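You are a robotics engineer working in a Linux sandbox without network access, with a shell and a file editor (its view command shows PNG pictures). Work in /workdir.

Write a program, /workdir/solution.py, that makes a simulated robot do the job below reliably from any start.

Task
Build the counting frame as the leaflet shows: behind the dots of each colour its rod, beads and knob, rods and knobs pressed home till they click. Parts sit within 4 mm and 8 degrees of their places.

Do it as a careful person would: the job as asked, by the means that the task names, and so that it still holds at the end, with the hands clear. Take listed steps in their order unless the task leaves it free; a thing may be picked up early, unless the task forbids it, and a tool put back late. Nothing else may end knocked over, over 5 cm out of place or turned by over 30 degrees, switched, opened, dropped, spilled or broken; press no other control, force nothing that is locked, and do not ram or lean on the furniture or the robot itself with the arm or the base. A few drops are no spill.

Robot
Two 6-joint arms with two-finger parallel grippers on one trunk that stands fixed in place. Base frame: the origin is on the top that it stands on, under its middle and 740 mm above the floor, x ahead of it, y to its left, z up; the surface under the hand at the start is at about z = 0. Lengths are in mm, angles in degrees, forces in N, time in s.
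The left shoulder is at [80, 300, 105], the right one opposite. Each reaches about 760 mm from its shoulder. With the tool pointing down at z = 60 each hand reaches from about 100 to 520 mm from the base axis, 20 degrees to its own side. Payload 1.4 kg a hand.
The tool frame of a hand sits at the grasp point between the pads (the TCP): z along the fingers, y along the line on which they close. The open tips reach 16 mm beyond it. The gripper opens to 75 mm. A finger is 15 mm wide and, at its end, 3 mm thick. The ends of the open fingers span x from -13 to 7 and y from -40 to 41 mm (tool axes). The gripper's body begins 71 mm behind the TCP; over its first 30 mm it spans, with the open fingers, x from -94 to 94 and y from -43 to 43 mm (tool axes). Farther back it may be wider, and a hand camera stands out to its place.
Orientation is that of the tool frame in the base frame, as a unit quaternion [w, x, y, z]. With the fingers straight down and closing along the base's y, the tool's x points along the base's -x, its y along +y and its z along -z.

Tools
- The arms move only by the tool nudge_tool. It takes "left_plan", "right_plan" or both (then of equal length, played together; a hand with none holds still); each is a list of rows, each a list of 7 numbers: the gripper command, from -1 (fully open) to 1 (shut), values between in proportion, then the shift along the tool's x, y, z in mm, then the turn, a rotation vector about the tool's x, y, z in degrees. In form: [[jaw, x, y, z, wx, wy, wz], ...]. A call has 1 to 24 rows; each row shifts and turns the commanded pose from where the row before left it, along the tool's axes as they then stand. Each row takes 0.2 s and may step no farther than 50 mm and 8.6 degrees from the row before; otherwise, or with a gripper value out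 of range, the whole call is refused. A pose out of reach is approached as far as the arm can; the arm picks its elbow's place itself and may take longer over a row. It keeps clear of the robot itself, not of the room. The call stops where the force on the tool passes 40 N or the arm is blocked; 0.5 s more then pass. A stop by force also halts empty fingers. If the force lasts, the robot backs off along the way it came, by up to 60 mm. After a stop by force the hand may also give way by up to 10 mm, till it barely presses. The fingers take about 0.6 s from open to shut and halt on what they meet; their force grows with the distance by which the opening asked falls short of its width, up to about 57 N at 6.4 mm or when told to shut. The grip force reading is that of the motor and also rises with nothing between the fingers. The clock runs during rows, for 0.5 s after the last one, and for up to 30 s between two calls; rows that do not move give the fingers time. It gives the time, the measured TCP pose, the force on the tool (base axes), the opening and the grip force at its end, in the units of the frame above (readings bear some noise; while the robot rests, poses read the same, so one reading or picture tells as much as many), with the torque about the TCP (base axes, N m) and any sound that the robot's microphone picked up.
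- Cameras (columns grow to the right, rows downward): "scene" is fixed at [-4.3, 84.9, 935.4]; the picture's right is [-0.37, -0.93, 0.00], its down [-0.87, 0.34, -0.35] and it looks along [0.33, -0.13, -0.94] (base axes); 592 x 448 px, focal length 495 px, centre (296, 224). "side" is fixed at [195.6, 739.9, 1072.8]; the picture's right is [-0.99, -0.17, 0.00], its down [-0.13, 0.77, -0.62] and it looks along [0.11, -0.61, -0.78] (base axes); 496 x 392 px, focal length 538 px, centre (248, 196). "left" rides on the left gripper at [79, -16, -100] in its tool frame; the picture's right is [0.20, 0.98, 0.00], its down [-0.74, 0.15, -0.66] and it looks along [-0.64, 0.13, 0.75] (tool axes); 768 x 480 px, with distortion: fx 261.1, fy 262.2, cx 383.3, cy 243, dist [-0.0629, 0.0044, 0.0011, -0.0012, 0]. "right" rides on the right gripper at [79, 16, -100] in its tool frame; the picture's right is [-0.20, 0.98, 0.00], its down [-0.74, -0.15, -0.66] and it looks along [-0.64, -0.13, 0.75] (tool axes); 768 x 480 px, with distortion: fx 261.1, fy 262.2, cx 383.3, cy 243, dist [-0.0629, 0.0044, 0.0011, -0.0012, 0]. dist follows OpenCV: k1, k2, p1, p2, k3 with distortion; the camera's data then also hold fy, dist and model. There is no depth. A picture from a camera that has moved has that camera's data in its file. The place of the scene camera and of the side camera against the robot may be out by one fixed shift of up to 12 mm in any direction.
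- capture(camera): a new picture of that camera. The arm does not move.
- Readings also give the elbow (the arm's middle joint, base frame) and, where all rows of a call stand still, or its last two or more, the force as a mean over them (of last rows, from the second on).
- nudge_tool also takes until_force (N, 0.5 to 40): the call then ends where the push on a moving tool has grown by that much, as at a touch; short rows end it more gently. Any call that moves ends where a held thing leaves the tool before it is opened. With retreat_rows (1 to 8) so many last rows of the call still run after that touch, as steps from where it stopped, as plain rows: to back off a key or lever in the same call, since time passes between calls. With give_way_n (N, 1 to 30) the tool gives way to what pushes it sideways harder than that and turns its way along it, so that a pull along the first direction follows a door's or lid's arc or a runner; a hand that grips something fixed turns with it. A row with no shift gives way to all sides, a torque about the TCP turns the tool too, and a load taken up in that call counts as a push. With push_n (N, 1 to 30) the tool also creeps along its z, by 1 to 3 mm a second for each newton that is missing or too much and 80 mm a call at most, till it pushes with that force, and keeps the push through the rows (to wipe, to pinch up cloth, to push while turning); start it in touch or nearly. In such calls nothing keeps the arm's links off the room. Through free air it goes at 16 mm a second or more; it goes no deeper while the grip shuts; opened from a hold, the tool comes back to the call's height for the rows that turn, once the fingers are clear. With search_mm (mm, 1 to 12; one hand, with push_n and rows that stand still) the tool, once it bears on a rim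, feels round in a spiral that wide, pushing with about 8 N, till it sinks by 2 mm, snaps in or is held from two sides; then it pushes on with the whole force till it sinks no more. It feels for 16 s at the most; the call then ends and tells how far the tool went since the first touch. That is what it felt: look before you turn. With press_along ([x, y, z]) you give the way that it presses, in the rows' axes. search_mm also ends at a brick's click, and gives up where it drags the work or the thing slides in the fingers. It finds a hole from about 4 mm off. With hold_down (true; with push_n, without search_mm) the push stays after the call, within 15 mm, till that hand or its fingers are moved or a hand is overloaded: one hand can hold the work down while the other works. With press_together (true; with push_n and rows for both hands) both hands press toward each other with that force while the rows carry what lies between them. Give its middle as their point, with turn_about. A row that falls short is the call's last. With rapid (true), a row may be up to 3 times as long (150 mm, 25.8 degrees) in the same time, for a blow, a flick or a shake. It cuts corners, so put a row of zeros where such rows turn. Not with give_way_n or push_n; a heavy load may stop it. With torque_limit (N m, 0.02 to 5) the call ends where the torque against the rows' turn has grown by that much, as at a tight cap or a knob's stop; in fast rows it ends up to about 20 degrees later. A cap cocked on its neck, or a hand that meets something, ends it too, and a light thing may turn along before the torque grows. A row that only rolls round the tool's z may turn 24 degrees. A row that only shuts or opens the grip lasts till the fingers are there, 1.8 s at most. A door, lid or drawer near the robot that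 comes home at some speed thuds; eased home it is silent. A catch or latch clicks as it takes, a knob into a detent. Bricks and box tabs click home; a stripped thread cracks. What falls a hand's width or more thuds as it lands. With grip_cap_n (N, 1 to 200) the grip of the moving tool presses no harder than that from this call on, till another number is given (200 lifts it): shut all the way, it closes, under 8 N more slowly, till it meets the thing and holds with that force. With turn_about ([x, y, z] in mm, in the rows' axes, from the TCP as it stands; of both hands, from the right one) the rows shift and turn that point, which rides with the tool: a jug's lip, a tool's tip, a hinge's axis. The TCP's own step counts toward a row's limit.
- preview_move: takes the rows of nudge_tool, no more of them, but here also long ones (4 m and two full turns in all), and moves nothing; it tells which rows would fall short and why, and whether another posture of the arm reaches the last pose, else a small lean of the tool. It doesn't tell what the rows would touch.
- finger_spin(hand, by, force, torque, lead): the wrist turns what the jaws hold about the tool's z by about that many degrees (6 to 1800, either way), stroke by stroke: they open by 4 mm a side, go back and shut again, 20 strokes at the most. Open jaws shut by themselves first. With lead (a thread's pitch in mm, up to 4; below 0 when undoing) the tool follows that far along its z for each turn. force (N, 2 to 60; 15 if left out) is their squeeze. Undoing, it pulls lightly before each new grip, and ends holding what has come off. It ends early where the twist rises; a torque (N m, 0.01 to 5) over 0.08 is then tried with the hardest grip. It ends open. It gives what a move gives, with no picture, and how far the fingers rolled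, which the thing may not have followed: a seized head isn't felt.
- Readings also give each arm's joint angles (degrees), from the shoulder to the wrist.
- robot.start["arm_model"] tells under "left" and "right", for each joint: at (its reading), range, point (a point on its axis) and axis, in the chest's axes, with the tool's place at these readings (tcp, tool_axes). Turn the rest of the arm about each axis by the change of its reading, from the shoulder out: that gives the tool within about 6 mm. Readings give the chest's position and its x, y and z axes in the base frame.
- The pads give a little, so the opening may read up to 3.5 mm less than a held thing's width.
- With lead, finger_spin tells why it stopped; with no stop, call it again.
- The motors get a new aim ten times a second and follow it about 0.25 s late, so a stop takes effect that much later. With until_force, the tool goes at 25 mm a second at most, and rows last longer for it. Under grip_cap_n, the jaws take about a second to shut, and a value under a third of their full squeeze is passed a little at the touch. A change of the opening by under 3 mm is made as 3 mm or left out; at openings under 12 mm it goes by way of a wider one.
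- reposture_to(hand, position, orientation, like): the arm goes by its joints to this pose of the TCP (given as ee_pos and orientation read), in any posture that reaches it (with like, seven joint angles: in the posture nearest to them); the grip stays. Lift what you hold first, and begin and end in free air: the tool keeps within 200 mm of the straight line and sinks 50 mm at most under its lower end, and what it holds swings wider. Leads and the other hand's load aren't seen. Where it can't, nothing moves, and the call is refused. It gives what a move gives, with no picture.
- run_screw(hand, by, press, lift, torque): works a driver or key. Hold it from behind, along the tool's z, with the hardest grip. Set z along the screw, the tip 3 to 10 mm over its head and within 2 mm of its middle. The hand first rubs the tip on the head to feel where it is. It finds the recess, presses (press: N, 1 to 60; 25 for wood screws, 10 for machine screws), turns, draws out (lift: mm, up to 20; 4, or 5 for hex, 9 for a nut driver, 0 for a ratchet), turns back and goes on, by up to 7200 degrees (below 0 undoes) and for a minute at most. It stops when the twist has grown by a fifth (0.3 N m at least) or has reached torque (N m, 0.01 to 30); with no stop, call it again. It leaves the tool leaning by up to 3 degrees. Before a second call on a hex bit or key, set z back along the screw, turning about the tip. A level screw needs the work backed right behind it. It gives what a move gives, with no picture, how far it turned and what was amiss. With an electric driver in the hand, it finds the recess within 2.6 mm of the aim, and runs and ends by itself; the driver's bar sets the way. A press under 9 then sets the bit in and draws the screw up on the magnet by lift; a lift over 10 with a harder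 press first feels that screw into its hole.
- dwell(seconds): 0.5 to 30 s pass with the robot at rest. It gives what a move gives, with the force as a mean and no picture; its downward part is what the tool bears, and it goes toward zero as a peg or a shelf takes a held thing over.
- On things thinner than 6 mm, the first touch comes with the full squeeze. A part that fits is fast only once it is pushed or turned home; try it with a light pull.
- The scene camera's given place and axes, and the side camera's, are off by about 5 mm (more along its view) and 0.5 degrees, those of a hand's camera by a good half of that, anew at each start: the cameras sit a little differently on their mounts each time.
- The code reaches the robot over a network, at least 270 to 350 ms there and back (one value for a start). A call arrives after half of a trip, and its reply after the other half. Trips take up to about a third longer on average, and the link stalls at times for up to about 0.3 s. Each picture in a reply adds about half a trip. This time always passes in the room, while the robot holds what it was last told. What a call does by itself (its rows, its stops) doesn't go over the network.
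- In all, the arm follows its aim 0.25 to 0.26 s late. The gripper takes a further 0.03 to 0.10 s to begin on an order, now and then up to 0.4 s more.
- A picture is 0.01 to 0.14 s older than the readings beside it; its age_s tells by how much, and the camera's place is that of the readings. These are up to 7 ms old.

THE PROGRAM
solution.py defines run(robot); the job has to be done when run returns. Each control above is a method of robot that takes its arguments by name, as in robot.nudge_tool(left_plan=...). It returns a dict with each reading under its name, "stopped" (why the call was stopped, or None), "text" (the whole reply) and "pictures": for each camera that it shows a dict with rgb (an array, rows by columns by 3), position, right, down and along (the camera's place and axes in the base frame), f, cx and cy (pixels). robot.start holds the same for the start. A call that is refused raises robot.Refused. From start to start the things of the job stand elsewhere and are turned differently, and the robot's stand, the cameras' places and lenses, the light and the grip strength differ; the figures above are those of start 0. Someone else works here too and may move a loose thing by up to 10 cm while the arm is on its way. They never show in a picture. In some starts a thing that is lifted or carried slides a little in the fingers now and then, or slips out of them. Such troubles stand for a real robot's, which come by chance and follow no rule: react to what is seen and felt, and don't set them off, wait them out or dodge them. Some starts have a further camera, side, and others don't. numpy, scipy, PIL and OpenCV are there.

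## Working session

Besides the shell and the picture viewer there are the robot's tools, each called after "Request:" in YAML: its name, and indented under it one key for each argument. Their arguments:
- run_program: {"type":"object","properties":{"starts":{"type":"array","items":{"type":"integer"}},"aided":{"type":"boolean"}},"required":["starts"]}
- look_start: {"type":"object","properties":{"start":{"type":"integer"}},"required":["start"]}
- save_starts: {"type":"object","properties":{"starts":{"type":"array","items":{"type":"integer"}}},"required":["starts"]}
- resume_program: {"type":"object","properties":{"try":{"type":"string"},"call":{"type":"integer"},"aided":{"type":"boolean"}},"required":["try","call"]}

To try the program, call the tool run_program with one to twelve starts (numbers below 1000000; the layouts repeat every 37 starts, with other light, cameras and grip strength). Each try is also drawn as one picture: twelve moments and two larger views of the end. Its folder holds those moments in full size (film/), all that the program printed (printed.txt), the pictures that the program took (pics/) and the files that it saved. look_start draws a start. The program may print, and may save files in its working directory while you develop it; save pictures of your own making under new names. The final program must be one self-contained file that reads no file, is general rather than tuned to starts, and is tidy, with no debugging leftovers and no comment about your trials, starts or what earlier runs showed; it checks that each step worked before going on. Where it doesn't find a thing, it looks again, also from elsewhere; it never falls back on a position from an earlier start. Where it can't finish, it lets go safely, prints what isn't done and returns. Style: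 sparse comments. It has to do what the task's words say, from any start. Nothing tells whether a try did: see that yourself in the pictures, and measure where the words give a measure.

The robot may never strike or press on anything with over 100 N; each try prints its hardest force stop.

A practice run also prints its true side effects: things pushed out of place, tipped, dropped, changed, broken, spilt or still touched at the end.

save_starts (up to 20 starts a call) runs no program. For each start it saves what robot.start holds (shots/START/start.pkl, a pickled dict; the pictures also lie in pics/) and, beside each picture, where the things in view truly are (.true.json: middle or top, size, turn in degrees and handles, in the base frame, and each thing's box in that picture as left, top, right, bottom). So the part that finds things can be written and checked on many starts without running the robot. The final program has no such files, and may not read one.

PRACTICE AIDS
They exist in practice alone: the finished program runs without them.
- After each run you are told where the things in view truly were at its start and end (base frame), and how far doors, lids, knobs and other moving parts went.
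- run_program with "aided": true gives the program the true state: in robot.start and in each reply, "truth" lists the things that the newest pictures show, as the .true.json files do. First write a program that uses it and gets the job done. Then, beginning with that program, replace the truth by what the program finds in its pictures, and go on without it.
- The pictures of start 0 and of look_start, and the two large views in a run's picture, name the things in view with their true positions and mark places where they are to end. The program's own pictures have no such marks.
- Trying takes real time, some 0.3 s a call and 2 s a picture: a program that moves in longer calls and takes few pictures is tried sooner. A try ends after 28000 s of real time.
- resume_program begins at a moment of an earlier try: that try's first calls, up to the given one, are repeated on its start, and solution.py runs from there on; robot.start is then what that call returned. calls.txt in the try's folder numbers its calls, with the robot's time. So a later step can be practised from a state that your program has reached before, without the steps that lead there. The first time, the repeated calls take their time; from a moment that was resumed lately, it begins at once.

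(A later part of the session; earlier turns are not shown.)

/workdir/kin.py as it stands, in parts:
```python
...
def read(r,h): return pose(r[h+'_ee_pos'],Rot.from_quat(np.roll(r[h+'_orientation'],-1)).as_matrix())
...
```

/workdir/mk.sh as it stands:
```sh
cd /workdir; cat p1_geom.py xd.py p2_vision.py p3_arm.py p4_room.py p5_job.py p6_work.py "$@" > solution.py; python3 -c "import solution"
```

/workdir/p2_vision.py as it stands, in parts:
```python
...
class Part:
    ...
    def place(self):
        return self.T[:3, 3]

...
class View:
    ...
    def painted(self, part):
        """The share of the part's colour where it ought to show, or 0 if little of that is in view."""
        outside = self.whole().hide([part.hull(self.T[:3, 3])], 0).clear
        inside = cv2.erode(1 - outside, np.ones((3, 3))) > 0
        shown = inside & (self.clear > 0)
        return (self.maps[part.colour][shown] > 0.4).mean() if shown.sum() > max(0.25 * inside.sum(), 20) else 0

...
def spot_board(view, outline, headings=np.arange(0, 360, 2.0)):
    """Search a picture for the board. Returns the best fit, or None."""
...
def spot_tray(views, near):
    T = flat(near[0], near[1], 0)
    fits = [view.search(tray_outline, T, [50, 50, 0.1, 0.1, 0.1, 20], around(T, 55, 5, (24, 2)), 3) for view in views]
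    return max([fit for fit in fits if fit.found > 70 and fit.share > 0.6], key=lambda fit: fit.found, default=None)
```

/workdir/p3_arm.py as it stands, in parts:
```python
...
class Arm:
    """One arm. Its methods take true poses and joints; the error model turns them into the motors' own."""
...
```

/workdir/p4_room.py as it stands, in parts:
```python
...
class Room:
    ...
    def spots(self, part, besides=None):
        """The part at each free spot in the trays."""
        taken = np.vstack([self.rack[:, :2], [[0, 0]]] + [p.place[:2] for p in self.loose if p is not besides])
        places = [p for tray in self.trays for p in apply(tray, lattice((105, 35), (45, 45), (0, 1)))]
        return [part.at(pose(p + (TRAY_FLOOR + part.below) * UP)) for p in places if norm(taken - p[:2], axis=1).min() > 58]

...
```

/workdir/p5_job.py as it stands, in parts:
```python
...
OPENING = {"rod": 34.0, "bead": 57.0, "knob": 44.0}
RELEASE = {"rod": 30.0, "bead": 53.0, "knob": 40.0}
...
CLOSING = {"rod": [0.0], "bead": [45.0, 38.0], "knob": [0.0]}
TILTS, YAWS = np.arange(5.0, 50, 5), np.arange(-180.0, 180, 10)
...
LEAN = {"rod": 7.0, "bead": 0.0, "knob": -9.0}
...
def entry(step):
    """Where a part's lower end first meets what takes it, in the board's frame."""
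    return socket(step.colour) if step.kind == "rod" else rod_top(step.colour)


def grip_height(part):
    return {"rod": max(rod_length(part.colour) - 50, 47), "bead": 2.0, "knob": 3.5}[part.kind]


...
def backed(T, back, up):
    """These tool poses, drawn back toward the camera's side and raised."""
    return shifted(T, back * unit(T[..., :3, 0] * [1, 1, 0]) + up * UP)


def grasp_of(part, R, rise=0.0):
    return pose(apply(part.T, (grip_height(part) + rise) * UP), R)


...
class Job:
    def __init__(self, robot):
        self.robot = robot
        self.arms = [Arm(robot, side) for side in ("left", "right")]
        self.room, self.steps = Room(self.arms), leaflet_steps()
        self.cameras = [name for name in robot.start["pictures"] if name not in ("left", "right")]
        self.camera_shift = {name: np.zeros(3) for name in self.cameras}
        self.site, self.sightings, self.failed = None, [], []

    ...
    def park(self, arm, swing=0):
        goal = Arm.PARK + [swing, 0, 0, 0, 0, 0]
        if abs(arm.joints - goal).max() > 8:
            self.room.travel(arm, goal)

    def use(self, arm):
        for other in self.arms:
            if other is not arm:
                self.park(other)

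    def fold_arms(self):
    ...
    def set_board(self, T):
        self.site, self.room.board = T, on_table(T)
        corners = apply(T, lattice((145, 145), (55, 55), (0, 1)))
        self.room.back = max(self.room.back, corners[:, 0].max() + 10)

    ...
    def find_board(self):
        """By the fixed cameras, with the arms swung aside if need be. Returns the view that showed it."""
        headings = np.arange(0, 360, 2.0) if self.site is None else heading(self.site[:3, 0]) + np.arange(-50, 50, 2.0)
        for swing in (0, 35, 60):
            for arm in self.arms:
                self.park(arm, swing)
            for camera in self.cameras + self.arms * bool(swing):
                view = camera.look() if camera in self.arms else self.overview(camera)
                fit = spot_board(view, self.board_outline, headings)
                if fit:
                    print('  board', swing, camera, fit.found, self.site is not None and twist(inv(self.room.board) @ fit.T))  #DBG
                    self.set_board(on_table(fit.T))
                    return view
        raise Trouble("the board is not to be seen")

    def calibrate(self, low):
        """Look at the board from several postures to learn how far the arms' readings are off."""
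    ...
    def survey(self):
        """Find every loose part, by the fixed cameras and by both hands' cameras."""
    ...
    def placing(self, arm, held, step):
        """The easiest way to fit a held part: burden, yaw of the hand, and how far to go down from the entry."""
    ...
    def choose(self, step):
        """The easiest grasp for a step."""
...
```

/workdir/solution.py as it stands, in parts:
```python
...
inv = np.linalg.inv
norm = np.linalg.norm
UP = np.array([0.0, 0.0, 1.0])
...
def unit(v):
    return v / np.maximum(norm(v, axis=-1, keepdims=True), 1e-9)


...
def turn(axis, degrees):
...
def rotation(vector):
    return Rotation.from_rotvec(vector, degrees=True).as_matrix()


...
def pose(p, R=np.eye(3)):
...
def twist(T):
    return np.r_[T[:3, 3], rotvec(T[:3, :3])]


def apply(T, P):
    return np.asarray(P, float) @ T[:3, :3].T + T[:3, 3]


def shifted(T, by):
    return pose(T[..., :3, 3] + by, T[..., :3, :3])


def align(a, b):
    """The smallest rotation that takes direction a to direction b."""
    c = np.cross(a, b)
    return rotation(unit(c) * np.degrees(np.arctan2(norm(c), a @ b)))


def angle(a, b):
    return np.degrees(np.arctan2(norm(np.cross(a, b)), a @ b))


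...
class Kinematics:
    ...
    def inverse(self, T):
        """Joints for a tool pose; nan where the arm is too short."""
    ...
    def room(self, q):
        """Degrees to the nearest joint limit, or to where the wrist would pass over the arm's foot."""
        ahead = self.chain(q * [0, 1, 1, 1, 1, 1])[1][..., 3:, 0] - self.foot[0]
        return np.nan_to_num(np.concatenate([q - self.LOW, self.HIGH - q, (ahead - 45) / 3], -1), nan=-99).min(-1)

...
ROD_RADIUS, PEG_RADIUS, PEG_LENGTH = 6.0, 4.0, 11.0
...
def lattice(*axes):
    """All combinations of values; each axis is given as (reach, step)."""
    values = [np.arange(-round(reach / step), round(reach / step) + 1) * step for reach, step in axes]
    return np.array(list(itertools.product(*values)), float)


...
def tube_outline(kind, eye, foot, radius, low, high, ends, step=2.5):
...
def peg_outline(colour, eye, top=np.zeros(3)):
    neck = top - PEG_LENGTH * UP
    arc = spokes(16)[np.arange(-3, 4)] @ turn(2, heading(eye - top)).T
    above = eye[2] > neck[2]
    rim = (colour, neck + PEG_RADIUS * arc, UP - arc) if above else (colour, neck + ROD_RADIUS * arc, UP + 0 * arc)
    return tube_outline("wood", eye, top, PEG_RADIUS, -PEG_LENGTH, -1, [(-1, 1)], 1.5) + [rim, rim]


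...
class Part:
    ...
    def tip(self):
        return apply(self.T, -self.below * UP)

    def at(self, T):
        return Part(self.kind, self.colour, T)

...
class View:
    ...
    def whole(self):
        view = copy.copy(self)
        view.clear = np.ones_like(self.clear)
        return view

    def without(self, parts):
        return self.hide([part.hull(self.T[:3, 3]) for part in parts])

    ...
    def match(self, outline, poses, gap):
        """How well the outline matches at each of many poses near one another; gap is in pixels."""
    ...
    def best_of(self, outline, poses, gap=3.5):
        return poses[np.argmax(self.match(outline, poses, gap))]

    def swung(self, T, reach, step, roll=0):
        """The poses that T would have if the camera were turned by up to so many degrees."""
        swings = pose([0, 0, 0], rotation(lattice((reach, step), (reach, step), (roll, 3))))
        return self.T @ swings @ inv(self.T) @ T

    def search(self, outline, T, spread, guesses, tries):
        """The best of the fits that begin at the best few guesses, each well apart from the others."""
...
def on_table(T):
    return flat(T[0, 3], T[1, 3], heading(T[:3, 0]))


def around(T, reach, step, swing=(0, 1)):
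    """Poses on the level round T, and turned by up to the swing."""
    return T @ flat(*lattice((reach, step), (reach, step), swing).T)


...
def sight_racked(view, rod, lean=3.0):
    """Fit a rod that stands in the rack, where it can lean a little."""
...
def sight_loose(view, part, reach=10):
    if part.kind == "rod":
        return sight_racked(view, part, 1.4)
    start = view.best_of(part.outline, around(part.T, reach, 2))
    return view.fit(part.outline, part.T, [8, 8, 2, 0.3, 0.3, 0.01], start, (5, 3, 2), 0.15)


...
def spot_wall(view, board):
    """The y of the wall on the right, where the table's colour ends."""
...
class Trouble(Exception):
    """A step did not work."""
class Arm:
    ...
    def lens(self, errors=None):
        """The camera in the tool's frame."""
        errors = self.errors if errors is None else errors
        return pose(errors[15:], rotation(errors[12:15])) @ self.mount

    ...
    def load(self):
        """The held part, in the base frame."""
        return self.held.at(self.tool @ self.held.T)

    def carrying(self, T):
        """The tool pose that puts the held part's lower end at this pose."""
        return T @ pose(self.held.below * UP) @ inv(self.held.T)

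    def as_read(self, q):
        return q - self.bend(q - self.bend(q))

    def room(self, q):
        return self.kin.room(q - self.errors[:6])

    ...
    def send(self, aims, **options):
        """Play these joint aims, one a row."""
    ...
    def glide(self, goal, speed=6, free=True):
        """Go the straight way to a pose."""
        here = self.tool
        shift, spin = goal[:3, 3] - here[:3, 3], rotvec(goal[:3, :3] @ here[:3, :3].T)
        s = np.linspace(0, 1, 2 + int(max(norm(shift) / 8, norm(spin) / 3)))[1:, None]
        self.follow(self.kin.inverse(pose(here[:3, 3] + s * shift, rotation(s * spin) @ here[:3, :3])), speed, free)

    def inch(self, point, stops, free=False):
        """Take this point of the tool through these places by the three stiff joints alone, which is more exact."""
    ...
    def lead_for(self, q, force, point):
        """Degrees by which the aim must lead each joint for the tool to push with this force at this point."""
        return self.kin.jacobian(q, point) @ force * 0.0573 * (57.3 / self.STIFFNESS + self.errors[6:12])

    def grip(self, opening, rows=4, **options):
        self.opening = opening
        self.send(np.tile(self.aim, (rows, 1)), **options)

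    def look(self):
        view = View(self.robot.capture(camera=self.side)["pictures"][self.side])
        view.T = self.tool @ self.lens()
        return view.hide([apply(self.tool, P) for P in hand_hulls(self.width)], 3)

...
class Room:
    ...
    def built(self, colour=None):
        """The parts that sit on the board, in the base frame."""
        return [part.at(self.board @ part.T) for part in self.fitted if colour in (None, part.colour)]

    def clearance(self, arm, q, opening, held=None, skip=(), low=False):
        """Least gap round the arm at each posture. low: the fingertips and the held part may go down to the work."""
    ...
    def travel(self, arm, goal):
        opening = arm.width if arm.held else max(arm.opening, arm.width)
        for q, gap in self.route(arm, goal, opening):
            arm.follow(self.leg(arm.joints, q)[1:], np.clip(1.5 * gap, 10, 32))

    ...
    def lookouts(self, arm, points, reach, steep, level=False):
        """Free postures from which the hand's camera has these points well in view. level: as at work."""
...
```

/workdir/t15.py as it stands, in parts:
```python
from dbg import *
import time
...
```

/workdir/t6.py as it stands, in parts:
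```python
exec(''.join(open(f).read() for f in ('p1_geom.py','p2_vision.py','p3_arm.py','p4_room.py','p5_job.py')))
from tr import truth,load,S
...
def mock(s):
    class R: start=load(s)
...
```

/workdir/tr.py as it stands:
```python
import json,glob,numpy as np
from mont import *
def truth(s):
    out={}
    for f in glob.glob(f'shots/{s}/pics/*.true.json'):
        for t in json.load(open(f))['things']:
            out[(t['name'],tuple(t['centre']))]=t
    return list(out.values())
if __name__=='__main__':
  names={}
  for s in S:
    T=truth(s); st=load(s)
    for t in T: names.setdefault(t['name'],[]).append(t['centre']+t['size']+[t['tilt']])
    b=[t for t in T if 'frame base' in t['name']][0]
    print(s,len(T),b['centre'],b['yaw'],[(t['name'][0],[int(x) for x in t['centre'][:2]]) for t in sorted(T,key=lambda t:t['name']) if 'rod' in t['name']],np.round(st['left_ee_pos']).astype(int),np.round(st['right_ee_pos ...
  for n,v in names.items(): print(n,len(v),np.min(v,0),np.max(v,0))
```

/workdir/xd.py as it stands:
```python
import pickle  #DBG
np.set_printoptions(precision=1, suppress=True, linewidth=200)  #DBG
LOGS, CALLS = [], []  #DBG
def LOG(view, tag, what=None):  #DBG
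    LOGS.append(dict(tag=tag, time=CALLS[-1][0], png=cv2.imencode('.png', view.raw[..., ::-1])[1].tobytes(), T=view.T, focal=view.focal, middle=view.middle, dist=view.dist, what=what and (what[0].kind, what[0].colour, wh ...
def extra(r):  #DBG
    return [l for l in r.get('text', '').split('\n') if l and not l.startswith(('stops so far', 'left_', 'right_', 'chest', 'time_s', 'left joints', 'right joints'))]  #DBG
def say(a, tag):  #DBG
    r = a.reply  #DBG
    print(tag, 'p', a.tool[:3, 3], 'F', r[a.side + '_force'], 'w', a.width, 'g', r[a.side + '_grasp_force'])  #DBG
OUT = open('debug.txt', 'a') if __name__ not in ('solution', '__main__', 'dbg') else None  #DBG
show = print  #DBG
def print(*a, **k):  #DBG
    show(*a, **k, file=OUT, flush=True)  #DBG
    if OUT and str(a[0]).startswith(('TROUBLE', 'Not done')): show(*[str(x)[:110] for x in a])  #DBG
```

```bash
cd /workdir && python3 - <<'E'
s=open('p5_job.py').read()
a='''                    self.set_board(on_table(fit.T))
                    return view
'''
assert a in s
s=s.replace(a,'''                    if self.site is None or norm(twist(inv(self.site) @ fit.T) * [1, 1, 0, 0, 0, 2.5]) > 8:
                        self.set_board(on_table(fit.T))
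                    return view
''')
s=s.replace('''        self.robot = robot
        self.arms''','''        robot = Spy(robot)  #DBG
        self.robot = robot
        self.arms''')
open('p5_job.py','w').write(s)
s=open('xd.py').read()
s=s.replace("what=what and","truth=Spy.truth, held=getattr(view, 'note', None) and view.note['arm'].held and view.note['arm'].held.T, tool=getattr(view, 'note', {}).get('tool'), width=getattr(view, 'note', {}).get('width'), more=more, what=what and").replace("def LOG(view, tag, what=None):","def LOG(view, tag, what=None, **more):")
s+='''class Spy:  #DBG
    truth = None  #DBG
    def __init__(self, robot): self.r = robot  #DBG
    def __getattr__(self, k): return getattr(self.r, k)  #DBG
    def capture(self, **k):  #DBG
        r = self.r.capture(**k); Spy.truth = r.get('truth'); return r  #DBG
'''
open('xd.py','w').write(s)
E
cat > p6_work.py <<'E'

    # ------------------------------------------------------------ looking closely

    def sight_part(self, arm, part, reach):
        """Bring a loose part's place up to date by the hand's camera."""
        view = arm.look()
        fit = sight_racked(view, part) if part.kind == "rod" else sight_loose(view, part, reach)
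        LOG(view, 'part %s %.2f %.2f' % (part.name, fit.share, fit.shown), (part, fit))  #DBG
        if fit.share < 0.5 or fit.shown < 0.3:
            raise Trouble("the %s is not where it was" % part.name)
        print('  seen', fit.T[:3, 3] - part.place, round(fit.share, 2), round(fit.shown, 2), fit.T[:2, 2] * 57 if part.kind == 'rod' else '')  #DBG
        part.T = fit.T if part.kind == "rod" else pose(fit.T[:3, 3])

    def sight_held(self, arm, view):
        """Bring the held part's place in the hand up to date; it may have slid or swung since it was taken."""
        held, tool = arm.held, arm.tool
        if not arm.gripping:
            raise Trouble("the %s has left the hand" % held.name)
        if held.kind == "rod":
            foot = -inv(arm.taken)[2, 3] * UP
            outline = functools.partial(rod_outline, held.colour, foot=foot, high=-foot[2] - 18)
            T, G = tool @ arm.taken @ pose(-foot), lattice((16, 1), (16, 0.7))
            guesses = T @ pose(G[:, :1] * UP) @ pose([0, 0, 0], turn(1, G[:, 1]))
            view = view.whole()
            start = guesses[np.argmax(view.match(lambda eye: outline(eye)[2:], guesses, 3) - norm(G, axis=1) / 12)]
            fit = view.fit(outline, T, [0.4, 0.6, 6, 0.7, 6, 0.01], start, (3, 2, 2), 1)
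        else:
            foot, T = np.zeros(3), tool @ held.T
            squash = np.array([1, min((arm.width + 2) / (2 * held.radius), 1) if held.kind == "bead" else 1, 1])

            def outline(eye):
                return [(kind, P * squash, N) for kind, P, N in held.outline(eye)]

            start = view.best_of(outline, T @ pose(lattice((8, 1), (0, 1), (8, 1))))
            fit = view.fit(outline, tool @ arm.taken, [1.5, 1, 1.5, 0.01, 0.01, 0.01], start, (4, 3, 2), 0.15)
        if fit.share > 0.3:
            held.T = inv(tool) @ fit.T @ pose(foot)
        LOG(view, 'held %s %.2f %.2f' % (held.name, fit.share, fit.shown), (held, fit), taken=arm.taken)  #DBG

    def sight_board(self, view, reach):
        view = view.without(self.room.built())
        fit = view.search(self.board_outline, self.site, [4, 4, 3, 0.6, 0.6, 1.5], view.swung(self.site, reach, 0.6), 3)
        if fit.found > 30 and fit.share > 0.6:
            self.set_board(fit.T)
            return True
        print('  board lost', fit.found, fit.seen)  #DBG
        return False

    def sight_entry(self, arm, step, E, reach=2, touching=False):
        """The entry E anew, seen in the same picture as the held part. Its x is the way that the camera looks."""
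        view = arm.look()
        if touching:
            LOG(view, 'touch ' + step.name)  #DBG
        else:
            self.sight_held(arm, view)
        view = view.without([arm.load])
        seen = self.sight_board(view, reach)
        top = self.site @ pose(entry(step))
        LOGS[-1]['more'].update(site=self.site, top0=top, E=E)  #DBG
        if step.kind != "rod":
            def outline(eye):
                shaft = tube_outline(step.colour, eye, np.zeros(3), ROD_RADIUS, -40, -PEG_LENGTH, [])
                return peg_outline(step.colour, eye) + (shaft if step.kind == "bead" else [])

            start = view.best_of(outline, around(top, 6, 1), 2.5)
            peg = view.fit(outline, top, [1.5, 1.5, 1, 0.3, 0.3, 0.01], start, (3, 2, 2), 0.5)
            print('  peg', peg.T[:3, 3] - top[:3, 3], peg.found, peg.seen)  #DBG
            if peg.found >= 10 and peg.share > 0.55:
                top, seen = peg.T, True
        LOGS[-1]['more'].update(top=top)  #DBG
        if not seen and not touching:
            raise Trouble("the board is not where it was")
        return pose(top[:3, 3], align(E[:3, 2], self.site[:3, 2]) @ E[:3, :3])

    def is_seated(self, view, step):
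        self.sight_board(view, 3)
        eye, part = view.T[:3, 3], step.at(self.site @ step.T)
        before = [p for p in self.room.built() if p.colour != step.colour and norm((p.place - eye)[:2]) < norm((part.place - eye)[:2])]
        LOG(view, 'seat %s %.2f' % (step.name, view.without(before).painted(part)), (part, part))  #DBG
        print('  painted', step.name, round(float(view.without(before).painted(part)), 2))  #DBG
        return view.without(before).painted(part) > 0.75

    def unseated(self, arm, steps):
        """Those of these parts that do not show on their seats, from here or from other sides."""
        middle = apply(self.room.board, np.mean([step.place for step in steps], 0))
        for tries in range(4):
            if tries:
                postures = self.room.lookouts(arm, [middle], (150, 330), 0.3, True)
                if not len(postures):
                    break
                self.room.travel(arm, postures[0])
            view = arm.look()
            steps = [step for step in steps if not self.is_seated(view, step)]
            if not steps:
                break
        return steps

    # ------------------------------------------------------------ handling

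    def approach(self, arm, goal, standoffs, skip):
        """Travel to the first easy one of these standoffs (back, up) from a pose."""
        runs = np.array([[backed(goal, back * s, up * (0.6 + 0.4 * s)) for s in (0.3, 0.65, 1)] for back, up in standoffs])
        burdens = self.room.burden(arm, runs, arm.opening if arm.held is None else arm.width, arm.held, skip)
        if np.isinf(burdens).all():
            raise Trouble("no room to approach")
        self.room.travel(arm, arm.kin.inverse(runs[np.argmin(burdens + 3 * np.arange(len(runs))), -1]))

    def reach_for(self, grasp):
        """Bring the open fingers round a loose part, by sight."""
        arm, part = grasp.arm, grasp.part

        def goal():
            return grasp_of(part, grasp.R, grasp.rise)

        arm.opening = OPENING[part.kind]
        self.approach(arm, goal(), [(65, 30), (45, 25)] if part.kind == "rod" else [(25, 70), (10, 50)], [part])
        self.sight_part(arm, part, 16)
        arm.glide(backed(goal(), 28, 8) if part.kind == "rod" else backed(goal(), 4, 28), 10)
        self.sight_part(arm, part, 4)
        if self.room.clearance(arm, arm.kin.inverse(goal()[None]), arm.opening, None, [part], True)[0] < -3:
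            raise Trouble("no room for the fingers at the %s" % part.name)
        arm.glide(goal(), free=False)
        for last in (False, False, False, True):
            if part.kind != "rod":
                self.sight_part(arm, part, 2)
            miss = apply(inv(arm.tool), goal()[:3, 3])
            if norm(miss / [2.0, 0.8, 2.0]) < (2 if last else 1):
                return
            if last or norm(miss) > 7:
                arm.glide(shifted(arm.tool, 25 * UP))
                raise Trouble("something keeps the fingers from the %s" % part.name)
            arm.inch(np.zeros(3), [goal()[:3, 3]])

    def pick(self, grasp):
        arm, part = grasp.arm, grasp.part
        self.use(arm)
        self.failed.append(grasp)
        self.reach_for(grasp)
        before = inv(arm.tool) @ part.T
        for opening in CLOSING[part.kind]:
            arm.grip(opening)
        say(arm, 'shut %s' % before[:3, 3])  #DBG
        if not arm.gripping or arm.width > 2 * part.radius + 4:
            arm.grip(OPENING[part.kind])
            raise Trouble("the fingers missed the %s" % part.name)
        axis = unit(before[:3, 2] * [1, 0, 1])
        origin = apply(before, grip_height(part) * UP) * [1, 0, 1] - grip_height(part) * axis
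        arm.held = part.at(pose(origin, np.c_[np.cross([0, 1, 0], axis), [0, 1, 0], axis]))
        arm.taken = arm.held.T
        self.room.loose.remove(part)
        arm.glide(shifted(arm.tool, 32 * part.T[:3, 2]), 5)
        self.sight_held(arm, arm.look())
        self.failed.pop()
        print('  held', arm.held.place - origin, angle(axis, arm.held.T[:3, 2]))  #DBG

    def let_go(self, arm):
        kind, arm.held = arm.held.kind, None
        arm.grip(RELEASE[kind])

    def set_down(self, arm, spots):
        """Stand the held part on the easiest of these spots."""
        poses = np.array([pose(spot.place, turn(2, YAWS)) for spot in spots]).reshape(-1, 4, 4) @ inv(arm.held.T)
        burdens = self.room.burden(arm, np.stack([backed(poses, 10, 50), poses], 1), RELEASE[arm.held.kind], arm.held)
        if np.isinf(burdens).all():
            raise Trouble("no free spot for the %s" % arm.held.name)
        goal = poses[burdens.argmin()]
        self.approach(arm, goal, [(10, 50)], [])
        arm.glide(shifted(goal, -UP), 4, False)
        self.let_go(arm)
        self.room.loose.append(spots[burdens.argmin() // len(YAWS)])
        arm.glide(backed(goal, 10, 50))

    def hover(self, arm, step, E, offset):
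        """Bring the held part to this offset from its entry E, which is sighted anew and returned."""
        for rise in (6, 0):
            arm.glide(arm.carrying(E @ pose(offset + rise * UP, turn(1, LEAN[step.kind]))))
            E = self.sight_entry(arm, step, E)
            print('  hover', apply(inv(E), arm.load.tip) - offset - rise * UP)  #DBG
        return E

    def thread(self, arm, step, E, depth):
        E = self.hover(arm, step, E, 6 * UP)
        arm.inch(arm.held.tip, apply(E, [4 * UP, -8 * UP]))
        miss = apply(inv(self.sight_entry(arm, step, E, 3)), arm.load.tip)
        print('  thread', miss)  #DBG
        if miss[2] > -4 or norm(miss[:2]) > 5.5:
            raise Trouble("the %s does not go on its rod" % step.name)
        arm.glide(arm.carrying(E @ pose(-depth * UP)), 3, False)
        say(arm, '  down %s' % (apply(inv(E), arm.load.tip) + depth * UP))  #DBG
        LOG(arm.look(), 'down')  #DBG

    def slide_in(self, arm, step, E):
        """Touch down leaning, short of the opening, slide on till the edge drops in, and straighten up.

        Returns the entry as the part has found it."""
        def missed(reach):
            entry_now = self.sight_entry(arm, step, E, reach, True)
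            return entry_now, apply(inv(entry_now), arm.load.tip)

        bias = np.zeros(3)
        for _ in range(8):
            start = bias + [-3.5, 0, 0]
            E = self.hover(arm, step, E, start + 6 * UP)
            arm.inch(arm.held.tip, apply(E, [start + 3 * UP, start - 2 * UP]))
            E, miss = missed(2)
            # One picture tells least along the line of sight; the height of a touch makes up for that.
            sight = E[:3, :3].T @ (arm.load.tip - apply(arm.tool, arm.lens()[:3, 3]))
            if miss[2] > bias[2]:
                bias = sight * miss[2] / sight[2]
            miss -= bias
            print('  touch', miss, 'level', bias[2], 'F', arm.reply[arm.side + '_force'])  #DBG
            if miss[0] < 3 and abs(miss[1]) < 3.2:
                way = E[:3, :3] @ unit(np.array([max(-miss[0], 2.5), -miss[1], 0]))
                arm.inch(arm.held.tip, arm.load.tip + [-1.5 * UP, (7 - miss[0]) * way - 3.5 * UP])
                print('  slid', missed(2)[1] - bias, 'F', arm.reply[arm.side + '_force'])  #DBG
                arm.glide(arm.carrying(pose(arm.load.tip + way - 8 * UP, E[:3, :3])), 2, False)
                E, miss = missed(3)
                print('  END', step.kind, miss, 'F', arm.reply[arm.side + '_force'], 'IN' if arm.clicked or miss[2] < max(bias[2], 0) - 5 and norm(miss[:2]) < 9 else '--')  #DBG
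                if arm.clicked or miss[2] < max(bias[2], 0) - 5 and norm(miss[:2]) < 9:
                    return E @ pose(miss * [1, 1, 0] + max(bias[2], 0) * UP)
                bias = sight * miss[2] / sight[2]
                miss -= bias
            bias *= min(1, 6 / max(norm(bias), 1))
            arm.glide(shifted(arm.tool, (7 - miss[2]) * UP), 3)
        raise Trouble("the %s does not find its way in" % step.name)

    def press(self, arm, seat):
        """Raise the push step by step, swaying a little against jamming, till the part clicks."""
        def aims(swings):
            return arm.as_read(arm.kin.inverse(arm.carrying(seat @ pose([0, 0, 0], rotation(swings)))))

        with contextlib.suppress(Trouble):
            arm.glide(arm.carrying(seat), 2, False)
            push, last = arm.lead_for(arm.joints, -seat[:3, 2], arm.held.tip), 0
            for force, sway in ((8, 0), (14, 0), (20, 0), (20, 1.2), (26, 1), (26, 2), (33, 1), (33, 2)):
                if not arm.clicked:
                    s = np.linspace(0, 1, 24 if sway else 8)
                    swings = sway * np.sin(np.pi * s[:, None]) * np.c_[np.cos(15 * s), np.sin(15 * s), 0 * s]
                    arm.send(aims(swings) + np.interp(s, [-0.1, 0.6], [last, force])[:, None] * push)
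                    last = force
                    say(arm, '  press %d %.1f' % (force, sway))  #DBG
            arm.send(np.linspace(arm.aim, aims(np.zeros(3)), 8))

    def press_home(self, arm, step, E, depth):
        for extra in (0, 4, 8):
            self.press(arm, E @ pose(-(depth + extra) * UP))
            if arm.clicked:
                return print('  home', apply(inv(E), arm.load.tip) + depth * UP)  #DBG
                return
            miss = apply(inv(self.sight_entry(arm, step, E, 3, True)), arm.load.tip)
            if not arm.gripping or miss[2] > -4 or norm(miss[:2]) > 9:
                raise Trouble("the %s is not in its place" % step.name)
        self.let_go(arm)
        raise Trouble("the %s does not click" % step.name)

    def fit(self, arm, step):
        burden, yaw, depth = self.placing(arm, arm.held, step)
        if np.isinf(burden):
            raise Trouble("no room to fit the %s" % step.name)
        column = [part for part in self.room.fitted if part.colour == step.colour]
        E = pose(apply(self.room.board, entry(step)), turn(2, yaw))
        self.approach(arm, arm.carrying(E @ pose([0, 0, 0], turn(1, LEAN[step.kind]))),
                      [(55, 30), (30, 26), (0, 24), (0, 16)], column)
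        E, arm.clicked = self.sight_entry(arm, step, E, 5), False
        print('  fit burden %.0f yaw %.0f' % (burden, yaw), arm.joints)  #DBG
        try:
            if step.kind == "bead":
                self.thread(arm, step, E, depth)
            else:
                self.press_home(arm, step, self.slide_in(arm, step, E), depth)
        except Trouble:
            if not arm.clicked:
                if arm.held and arm.gripping:
                    arm.glide(shifted(arm.tool, max(E[2, 3] + 14 - arm.load.tip[2], 1) * UP), 3)
                raise
        self.let_go(arm)
        self.room.fitted.append(step)
        if step.kind == "bead" and self.unseated(arm, [step]):
            self.room.fitted.pop()
            raise Trouble("the %s is not on its rod" % step.name)

    # ------------------------------------------------------------ the whole job

    def do(self, step):
        for _ in range(3):
            for arm in self.arms:
                if arm.held:
                    return self.fit(arm, step)
            grasp = self.choose(step)
            print('==', step.name, grasp.arm.side, 'burden %.0f tilt %.0f' % (grasp.burden, angle(grasp.R[:, 2], -UP)), 'via %s %s' % (grasp.via.place, grasp.rise) if grasp.via else '', CALLS[-1][0], grasp.part.place)  #DBG
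            self.pick(grasp)
            if grasp.via:
                self.set_down(grasp.arm, [grasp.via])
        raise Trouble("the %s cannot be brought to the board" % step.name)

    def empty_hands(self, kinds):
        for arm in self.arms:
            if arm.held and not arm.gripping:
                self.let_go(arm)
            elif arm.held and arm.held.kind in kinds:
                self.set_down(arm, self.room.spots(arm.held))

    def recover(self):
        """Put down what may sit badly in the hand, and find everything anew."""
        self.empty_hands(("bead", "knob"))
        self.find_board()
        if not any(arm.held for arm in self.arms):
            self.survey()

    def build(self):
        self.fold_arms()
        view = self.find_board()
        self.room.right = spot_wall(view, self.room.board)
        self.calibrate(False)
        self.survey()
        self.calibrate(True)
        troubles = []
        while len(self.room.fitted) < len(self.steps):
            step = self.steps[len(self.room.fitted)]
            try:
                if troubles and troubles[-1] is step:
                    self.recover()
                self.do(step)
            except Trouble as trouble:
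                print("TROUBLE", trouble, CALLS[-1][0], len(LOGS))
                troubles.append(step)
                if troubles.count(step) > 3 or len(troubles) > 8:
                    raise
        for arm in self.arms:
            self.park(arm)


def run(robot):
    try:  #DBG
        Job(robot).build()
    except Trouble as trouble:  #DBG
        print('Not done', trouble)  #DBG
    finally:  #DBG
        pickle.dump(LOGS, open('log.pkl', 'wb'))  #DBG
        pickle.dump(CALLS, open('calls.pkl', 'wb'))  #DBG
E
sh mk.sh; cat t6.py; python3 -m pyflakes solution.py 2>&1 | head
```

```text
exec(''.join(open(f).read() for f in ('p1_geom.py','p2_vision.py','p3_arm.py','p4_room.py','p5_job.py')))
from tr import truth,load,S
import sys,time
def mock(s):
    class R: start=load(s)
    J=Job(R);T=truth(s);b=[t for t in T if 'frame base' in t['name']][0];room=J.room;room.back=0
    J.set_board(flat(*b['centre'][:2],b['yaw']));c={t['name']:np.array(t['centre']) for t in T}
    if not('yellow rod' in c and 'green rod' in c or 'yellow rod' in c and 'red rod' in c): return None
    y=c['yellow rod'];d=(c['red rod']-y)/2 if 'red rod' in c else (c['green rod']-y)/3;d[2]=0
    L=[Part('rod',k,pose([*(y+d*i)[:2],9])) for i,k in enumerate(('yellow','blue','red','green'))]
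    L+=[Part('bead',t['name'].split()[0],pose(t['centre'])) for t in T if 'bead' in t['name']]
    u=unit(d);w=np.cross(u,UP)
    for k,(i,j) in dict(yellow=(32,70),green=(32,137),blue=(112,70),red=(112,137)).items(): L.append(Part('knob',k,pose([*(y+u*i+w*j)[:2],19.6])))
    v=View(R.start['pictures']['scene']);f=spot_board(v)
    if f: v.T=shifted(v.T,room.board[:3,3]-f.T[:3,3])
    room.right=spot_wall(v,room.board)
    if room.right<-790: room.right=0
    import io
    with contextlib.redirect_stdout(io.StringIO()): J.take_stock([(1,p) for p in L])
    return J
if __name__=='__main__':
  for s in (12,31,28,15,27,4)[int(sys.argv[1])::2]:
    J=mock(s)
    if not J: continue
    out=[];t0=time.time();gap=round(min(p.place[1] for p in J.room.loose)-J.room.right)
    for st in J.steps:
        o=J.choose(st)
        if np.isinf(o[0]): out.append(st.colour[0]+st.kind[0]+':NONE');p=[p for p in J.room.loose if p.name==st.name][0]
        else:
            p=o[2]
            if o[0]>19: out.append('%s%s:%s%d(%d)%s'%(st.colour[0],st.kind[0],o[1].side[0],round(angle(o[3][:,2],-UP)),o[0],'via' if o[4] else ''))
        J.room.loose.remove(p);J.room.fitted.append(st);J.vacant+=[p.place[:2]]*(p.kind=='bead')
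    if out: print(s,gap,*out)
python3.13: No module named pyflakes
```

```bash
cd /workdir && python3 - <<'E'
s=open('t6.py').read()
s=s.replace("exec(''.join(open(f).read() for f in ('p1_geom.py','p2_vision.py','p3_arm.py','p4_room.py','p5_job.py')))","from dbg import *")
s=s.replace("f=spot_board(v)","f=spot_board(v,J.board_outline)")
s=s.replace("    return J\n","""    fits=[spot_tray([v],np.mean([p.place for p in room.loose if (p.place[1]-room.board[1,3])*side>0],0)) for side in (1,-1)]
    room.trays=[on_table(f.T) for f in fits if f]
    for a in J.arms: a.read=Arm.PARK.copy()
    return J
""")
a=s.index("if __name__")
s=s[:a]+'''if __name__=='__main__':
  for s in list(S)[int(sys.argv[1])::2]:
    J=mock(s)
    if not J: continue
    out=[];t0=time.time()
    for st in J.steps:
        try:
            o=J.choose(st);p=o.part
            if o.burden>22: out.append('%s%s:%s%d(%d)%s'%(st.colour[0],st.kind[0],o.arm.side[0],round(angle(o.R[:,2],-UP)),o.burden,('via%d'%o.rise) if o.via else ''))
        except Trouble as e:
            out.append(st.colour[0]+st.kind[0]+':NONE');p=[p for p in J.room.loose if p.name==st.name][0]
        J.room.loose.remove(p);J.room.fitted.append(st)
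    print(s,len(J.room.trays),'%ds'%(time.time()-t0),*out,flush=True)
'''
open('t6.py','w').write(s)
E
export OMP_NUM_THREADS=1 OPENBLAS_NUM_THREADS=1; (timeout 560 python3 t6.py 0 > o0.txt 2>&1 & timeout 560 python3 t6.py 1 > o1.txt 2>&1; wait); cat o0.txt o1.txt | cut -c1-220
```

```text
Traceback (most recent call last):
  File "/workdir/t6.py", line 36, in <module>
    print(s,len(J.room.trays),'%ds'%(time.time()-t0),*out,flush=True)
    ~~~~~^^^^^^^^^^^^^^^^^^^^^^^^^^^^^^^^^^^^^^^^^^^^^^^^^^^^^^^^^^^^
  File "<string>", line 179, in print
TypeError: print() got multiple values for keyword argument 'flush'
Traceback (most recent call last):
  File "/workdir/t6.py", line 36, in <module>
    print(s,len(J.room.trays),'%ds'%(time.time()-t0),*out,flush=True)
    ~~~~~^^^^^^^^^^^^^^^^^^^^^^^^^^^^^^^^^^^^^^^^^^^^^^^^^^^^^^^^^^^^
  File "<string>", line 179, in print
TypeError: print() got multiple values for keyword argument 'flush'
```

```bash
cd /workdir && sed -i 's/,flush=True)/)/' t6.py; export OMP_NUM_THREADS=1 OPENBLAS_NUM_THREADS=1; (timeout 560 python3 t6.py 0 > o0.txt 2>&1 & timeout 560 python3 t6.py 1 > o1.txt 2>&1; wait); cat o0.txt o1.txt | cut -c1-200
```

```text
0 2 10s
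2 2 10s
4 2 9s
6 2 9s
8 1 8s
10 2 8s
12 2 11s
14 2 10s gr:r45(23)
16 2 11s
18 2 10s gb:r25(25)
20 2 9s
22 2 11s
25 2 11s
27 2 11s
29 2 9s rb:l35(25)
31 2 11s
33 2 11s
35 2 24s bb:l5(24)via0 bb:l10(24)via0
1 2 9s
3 2 11s yb:r10(31)
5 2 10s
7 2 9s
9 2 9s
11 1 9s
13 2 18s yb:l5(40)via0 bb:l5(25)via0
15 2 11s
17 2 10s
19 1 20s bb:l5(23)via0 bb:l10(24)via0
21 2 12s
24 2 11s
26 2 11s
28 2 12s
30 2 11s
32 2 12s
34 2 19s gb:r35(30) bb:r15(25)
36 2 11s
```

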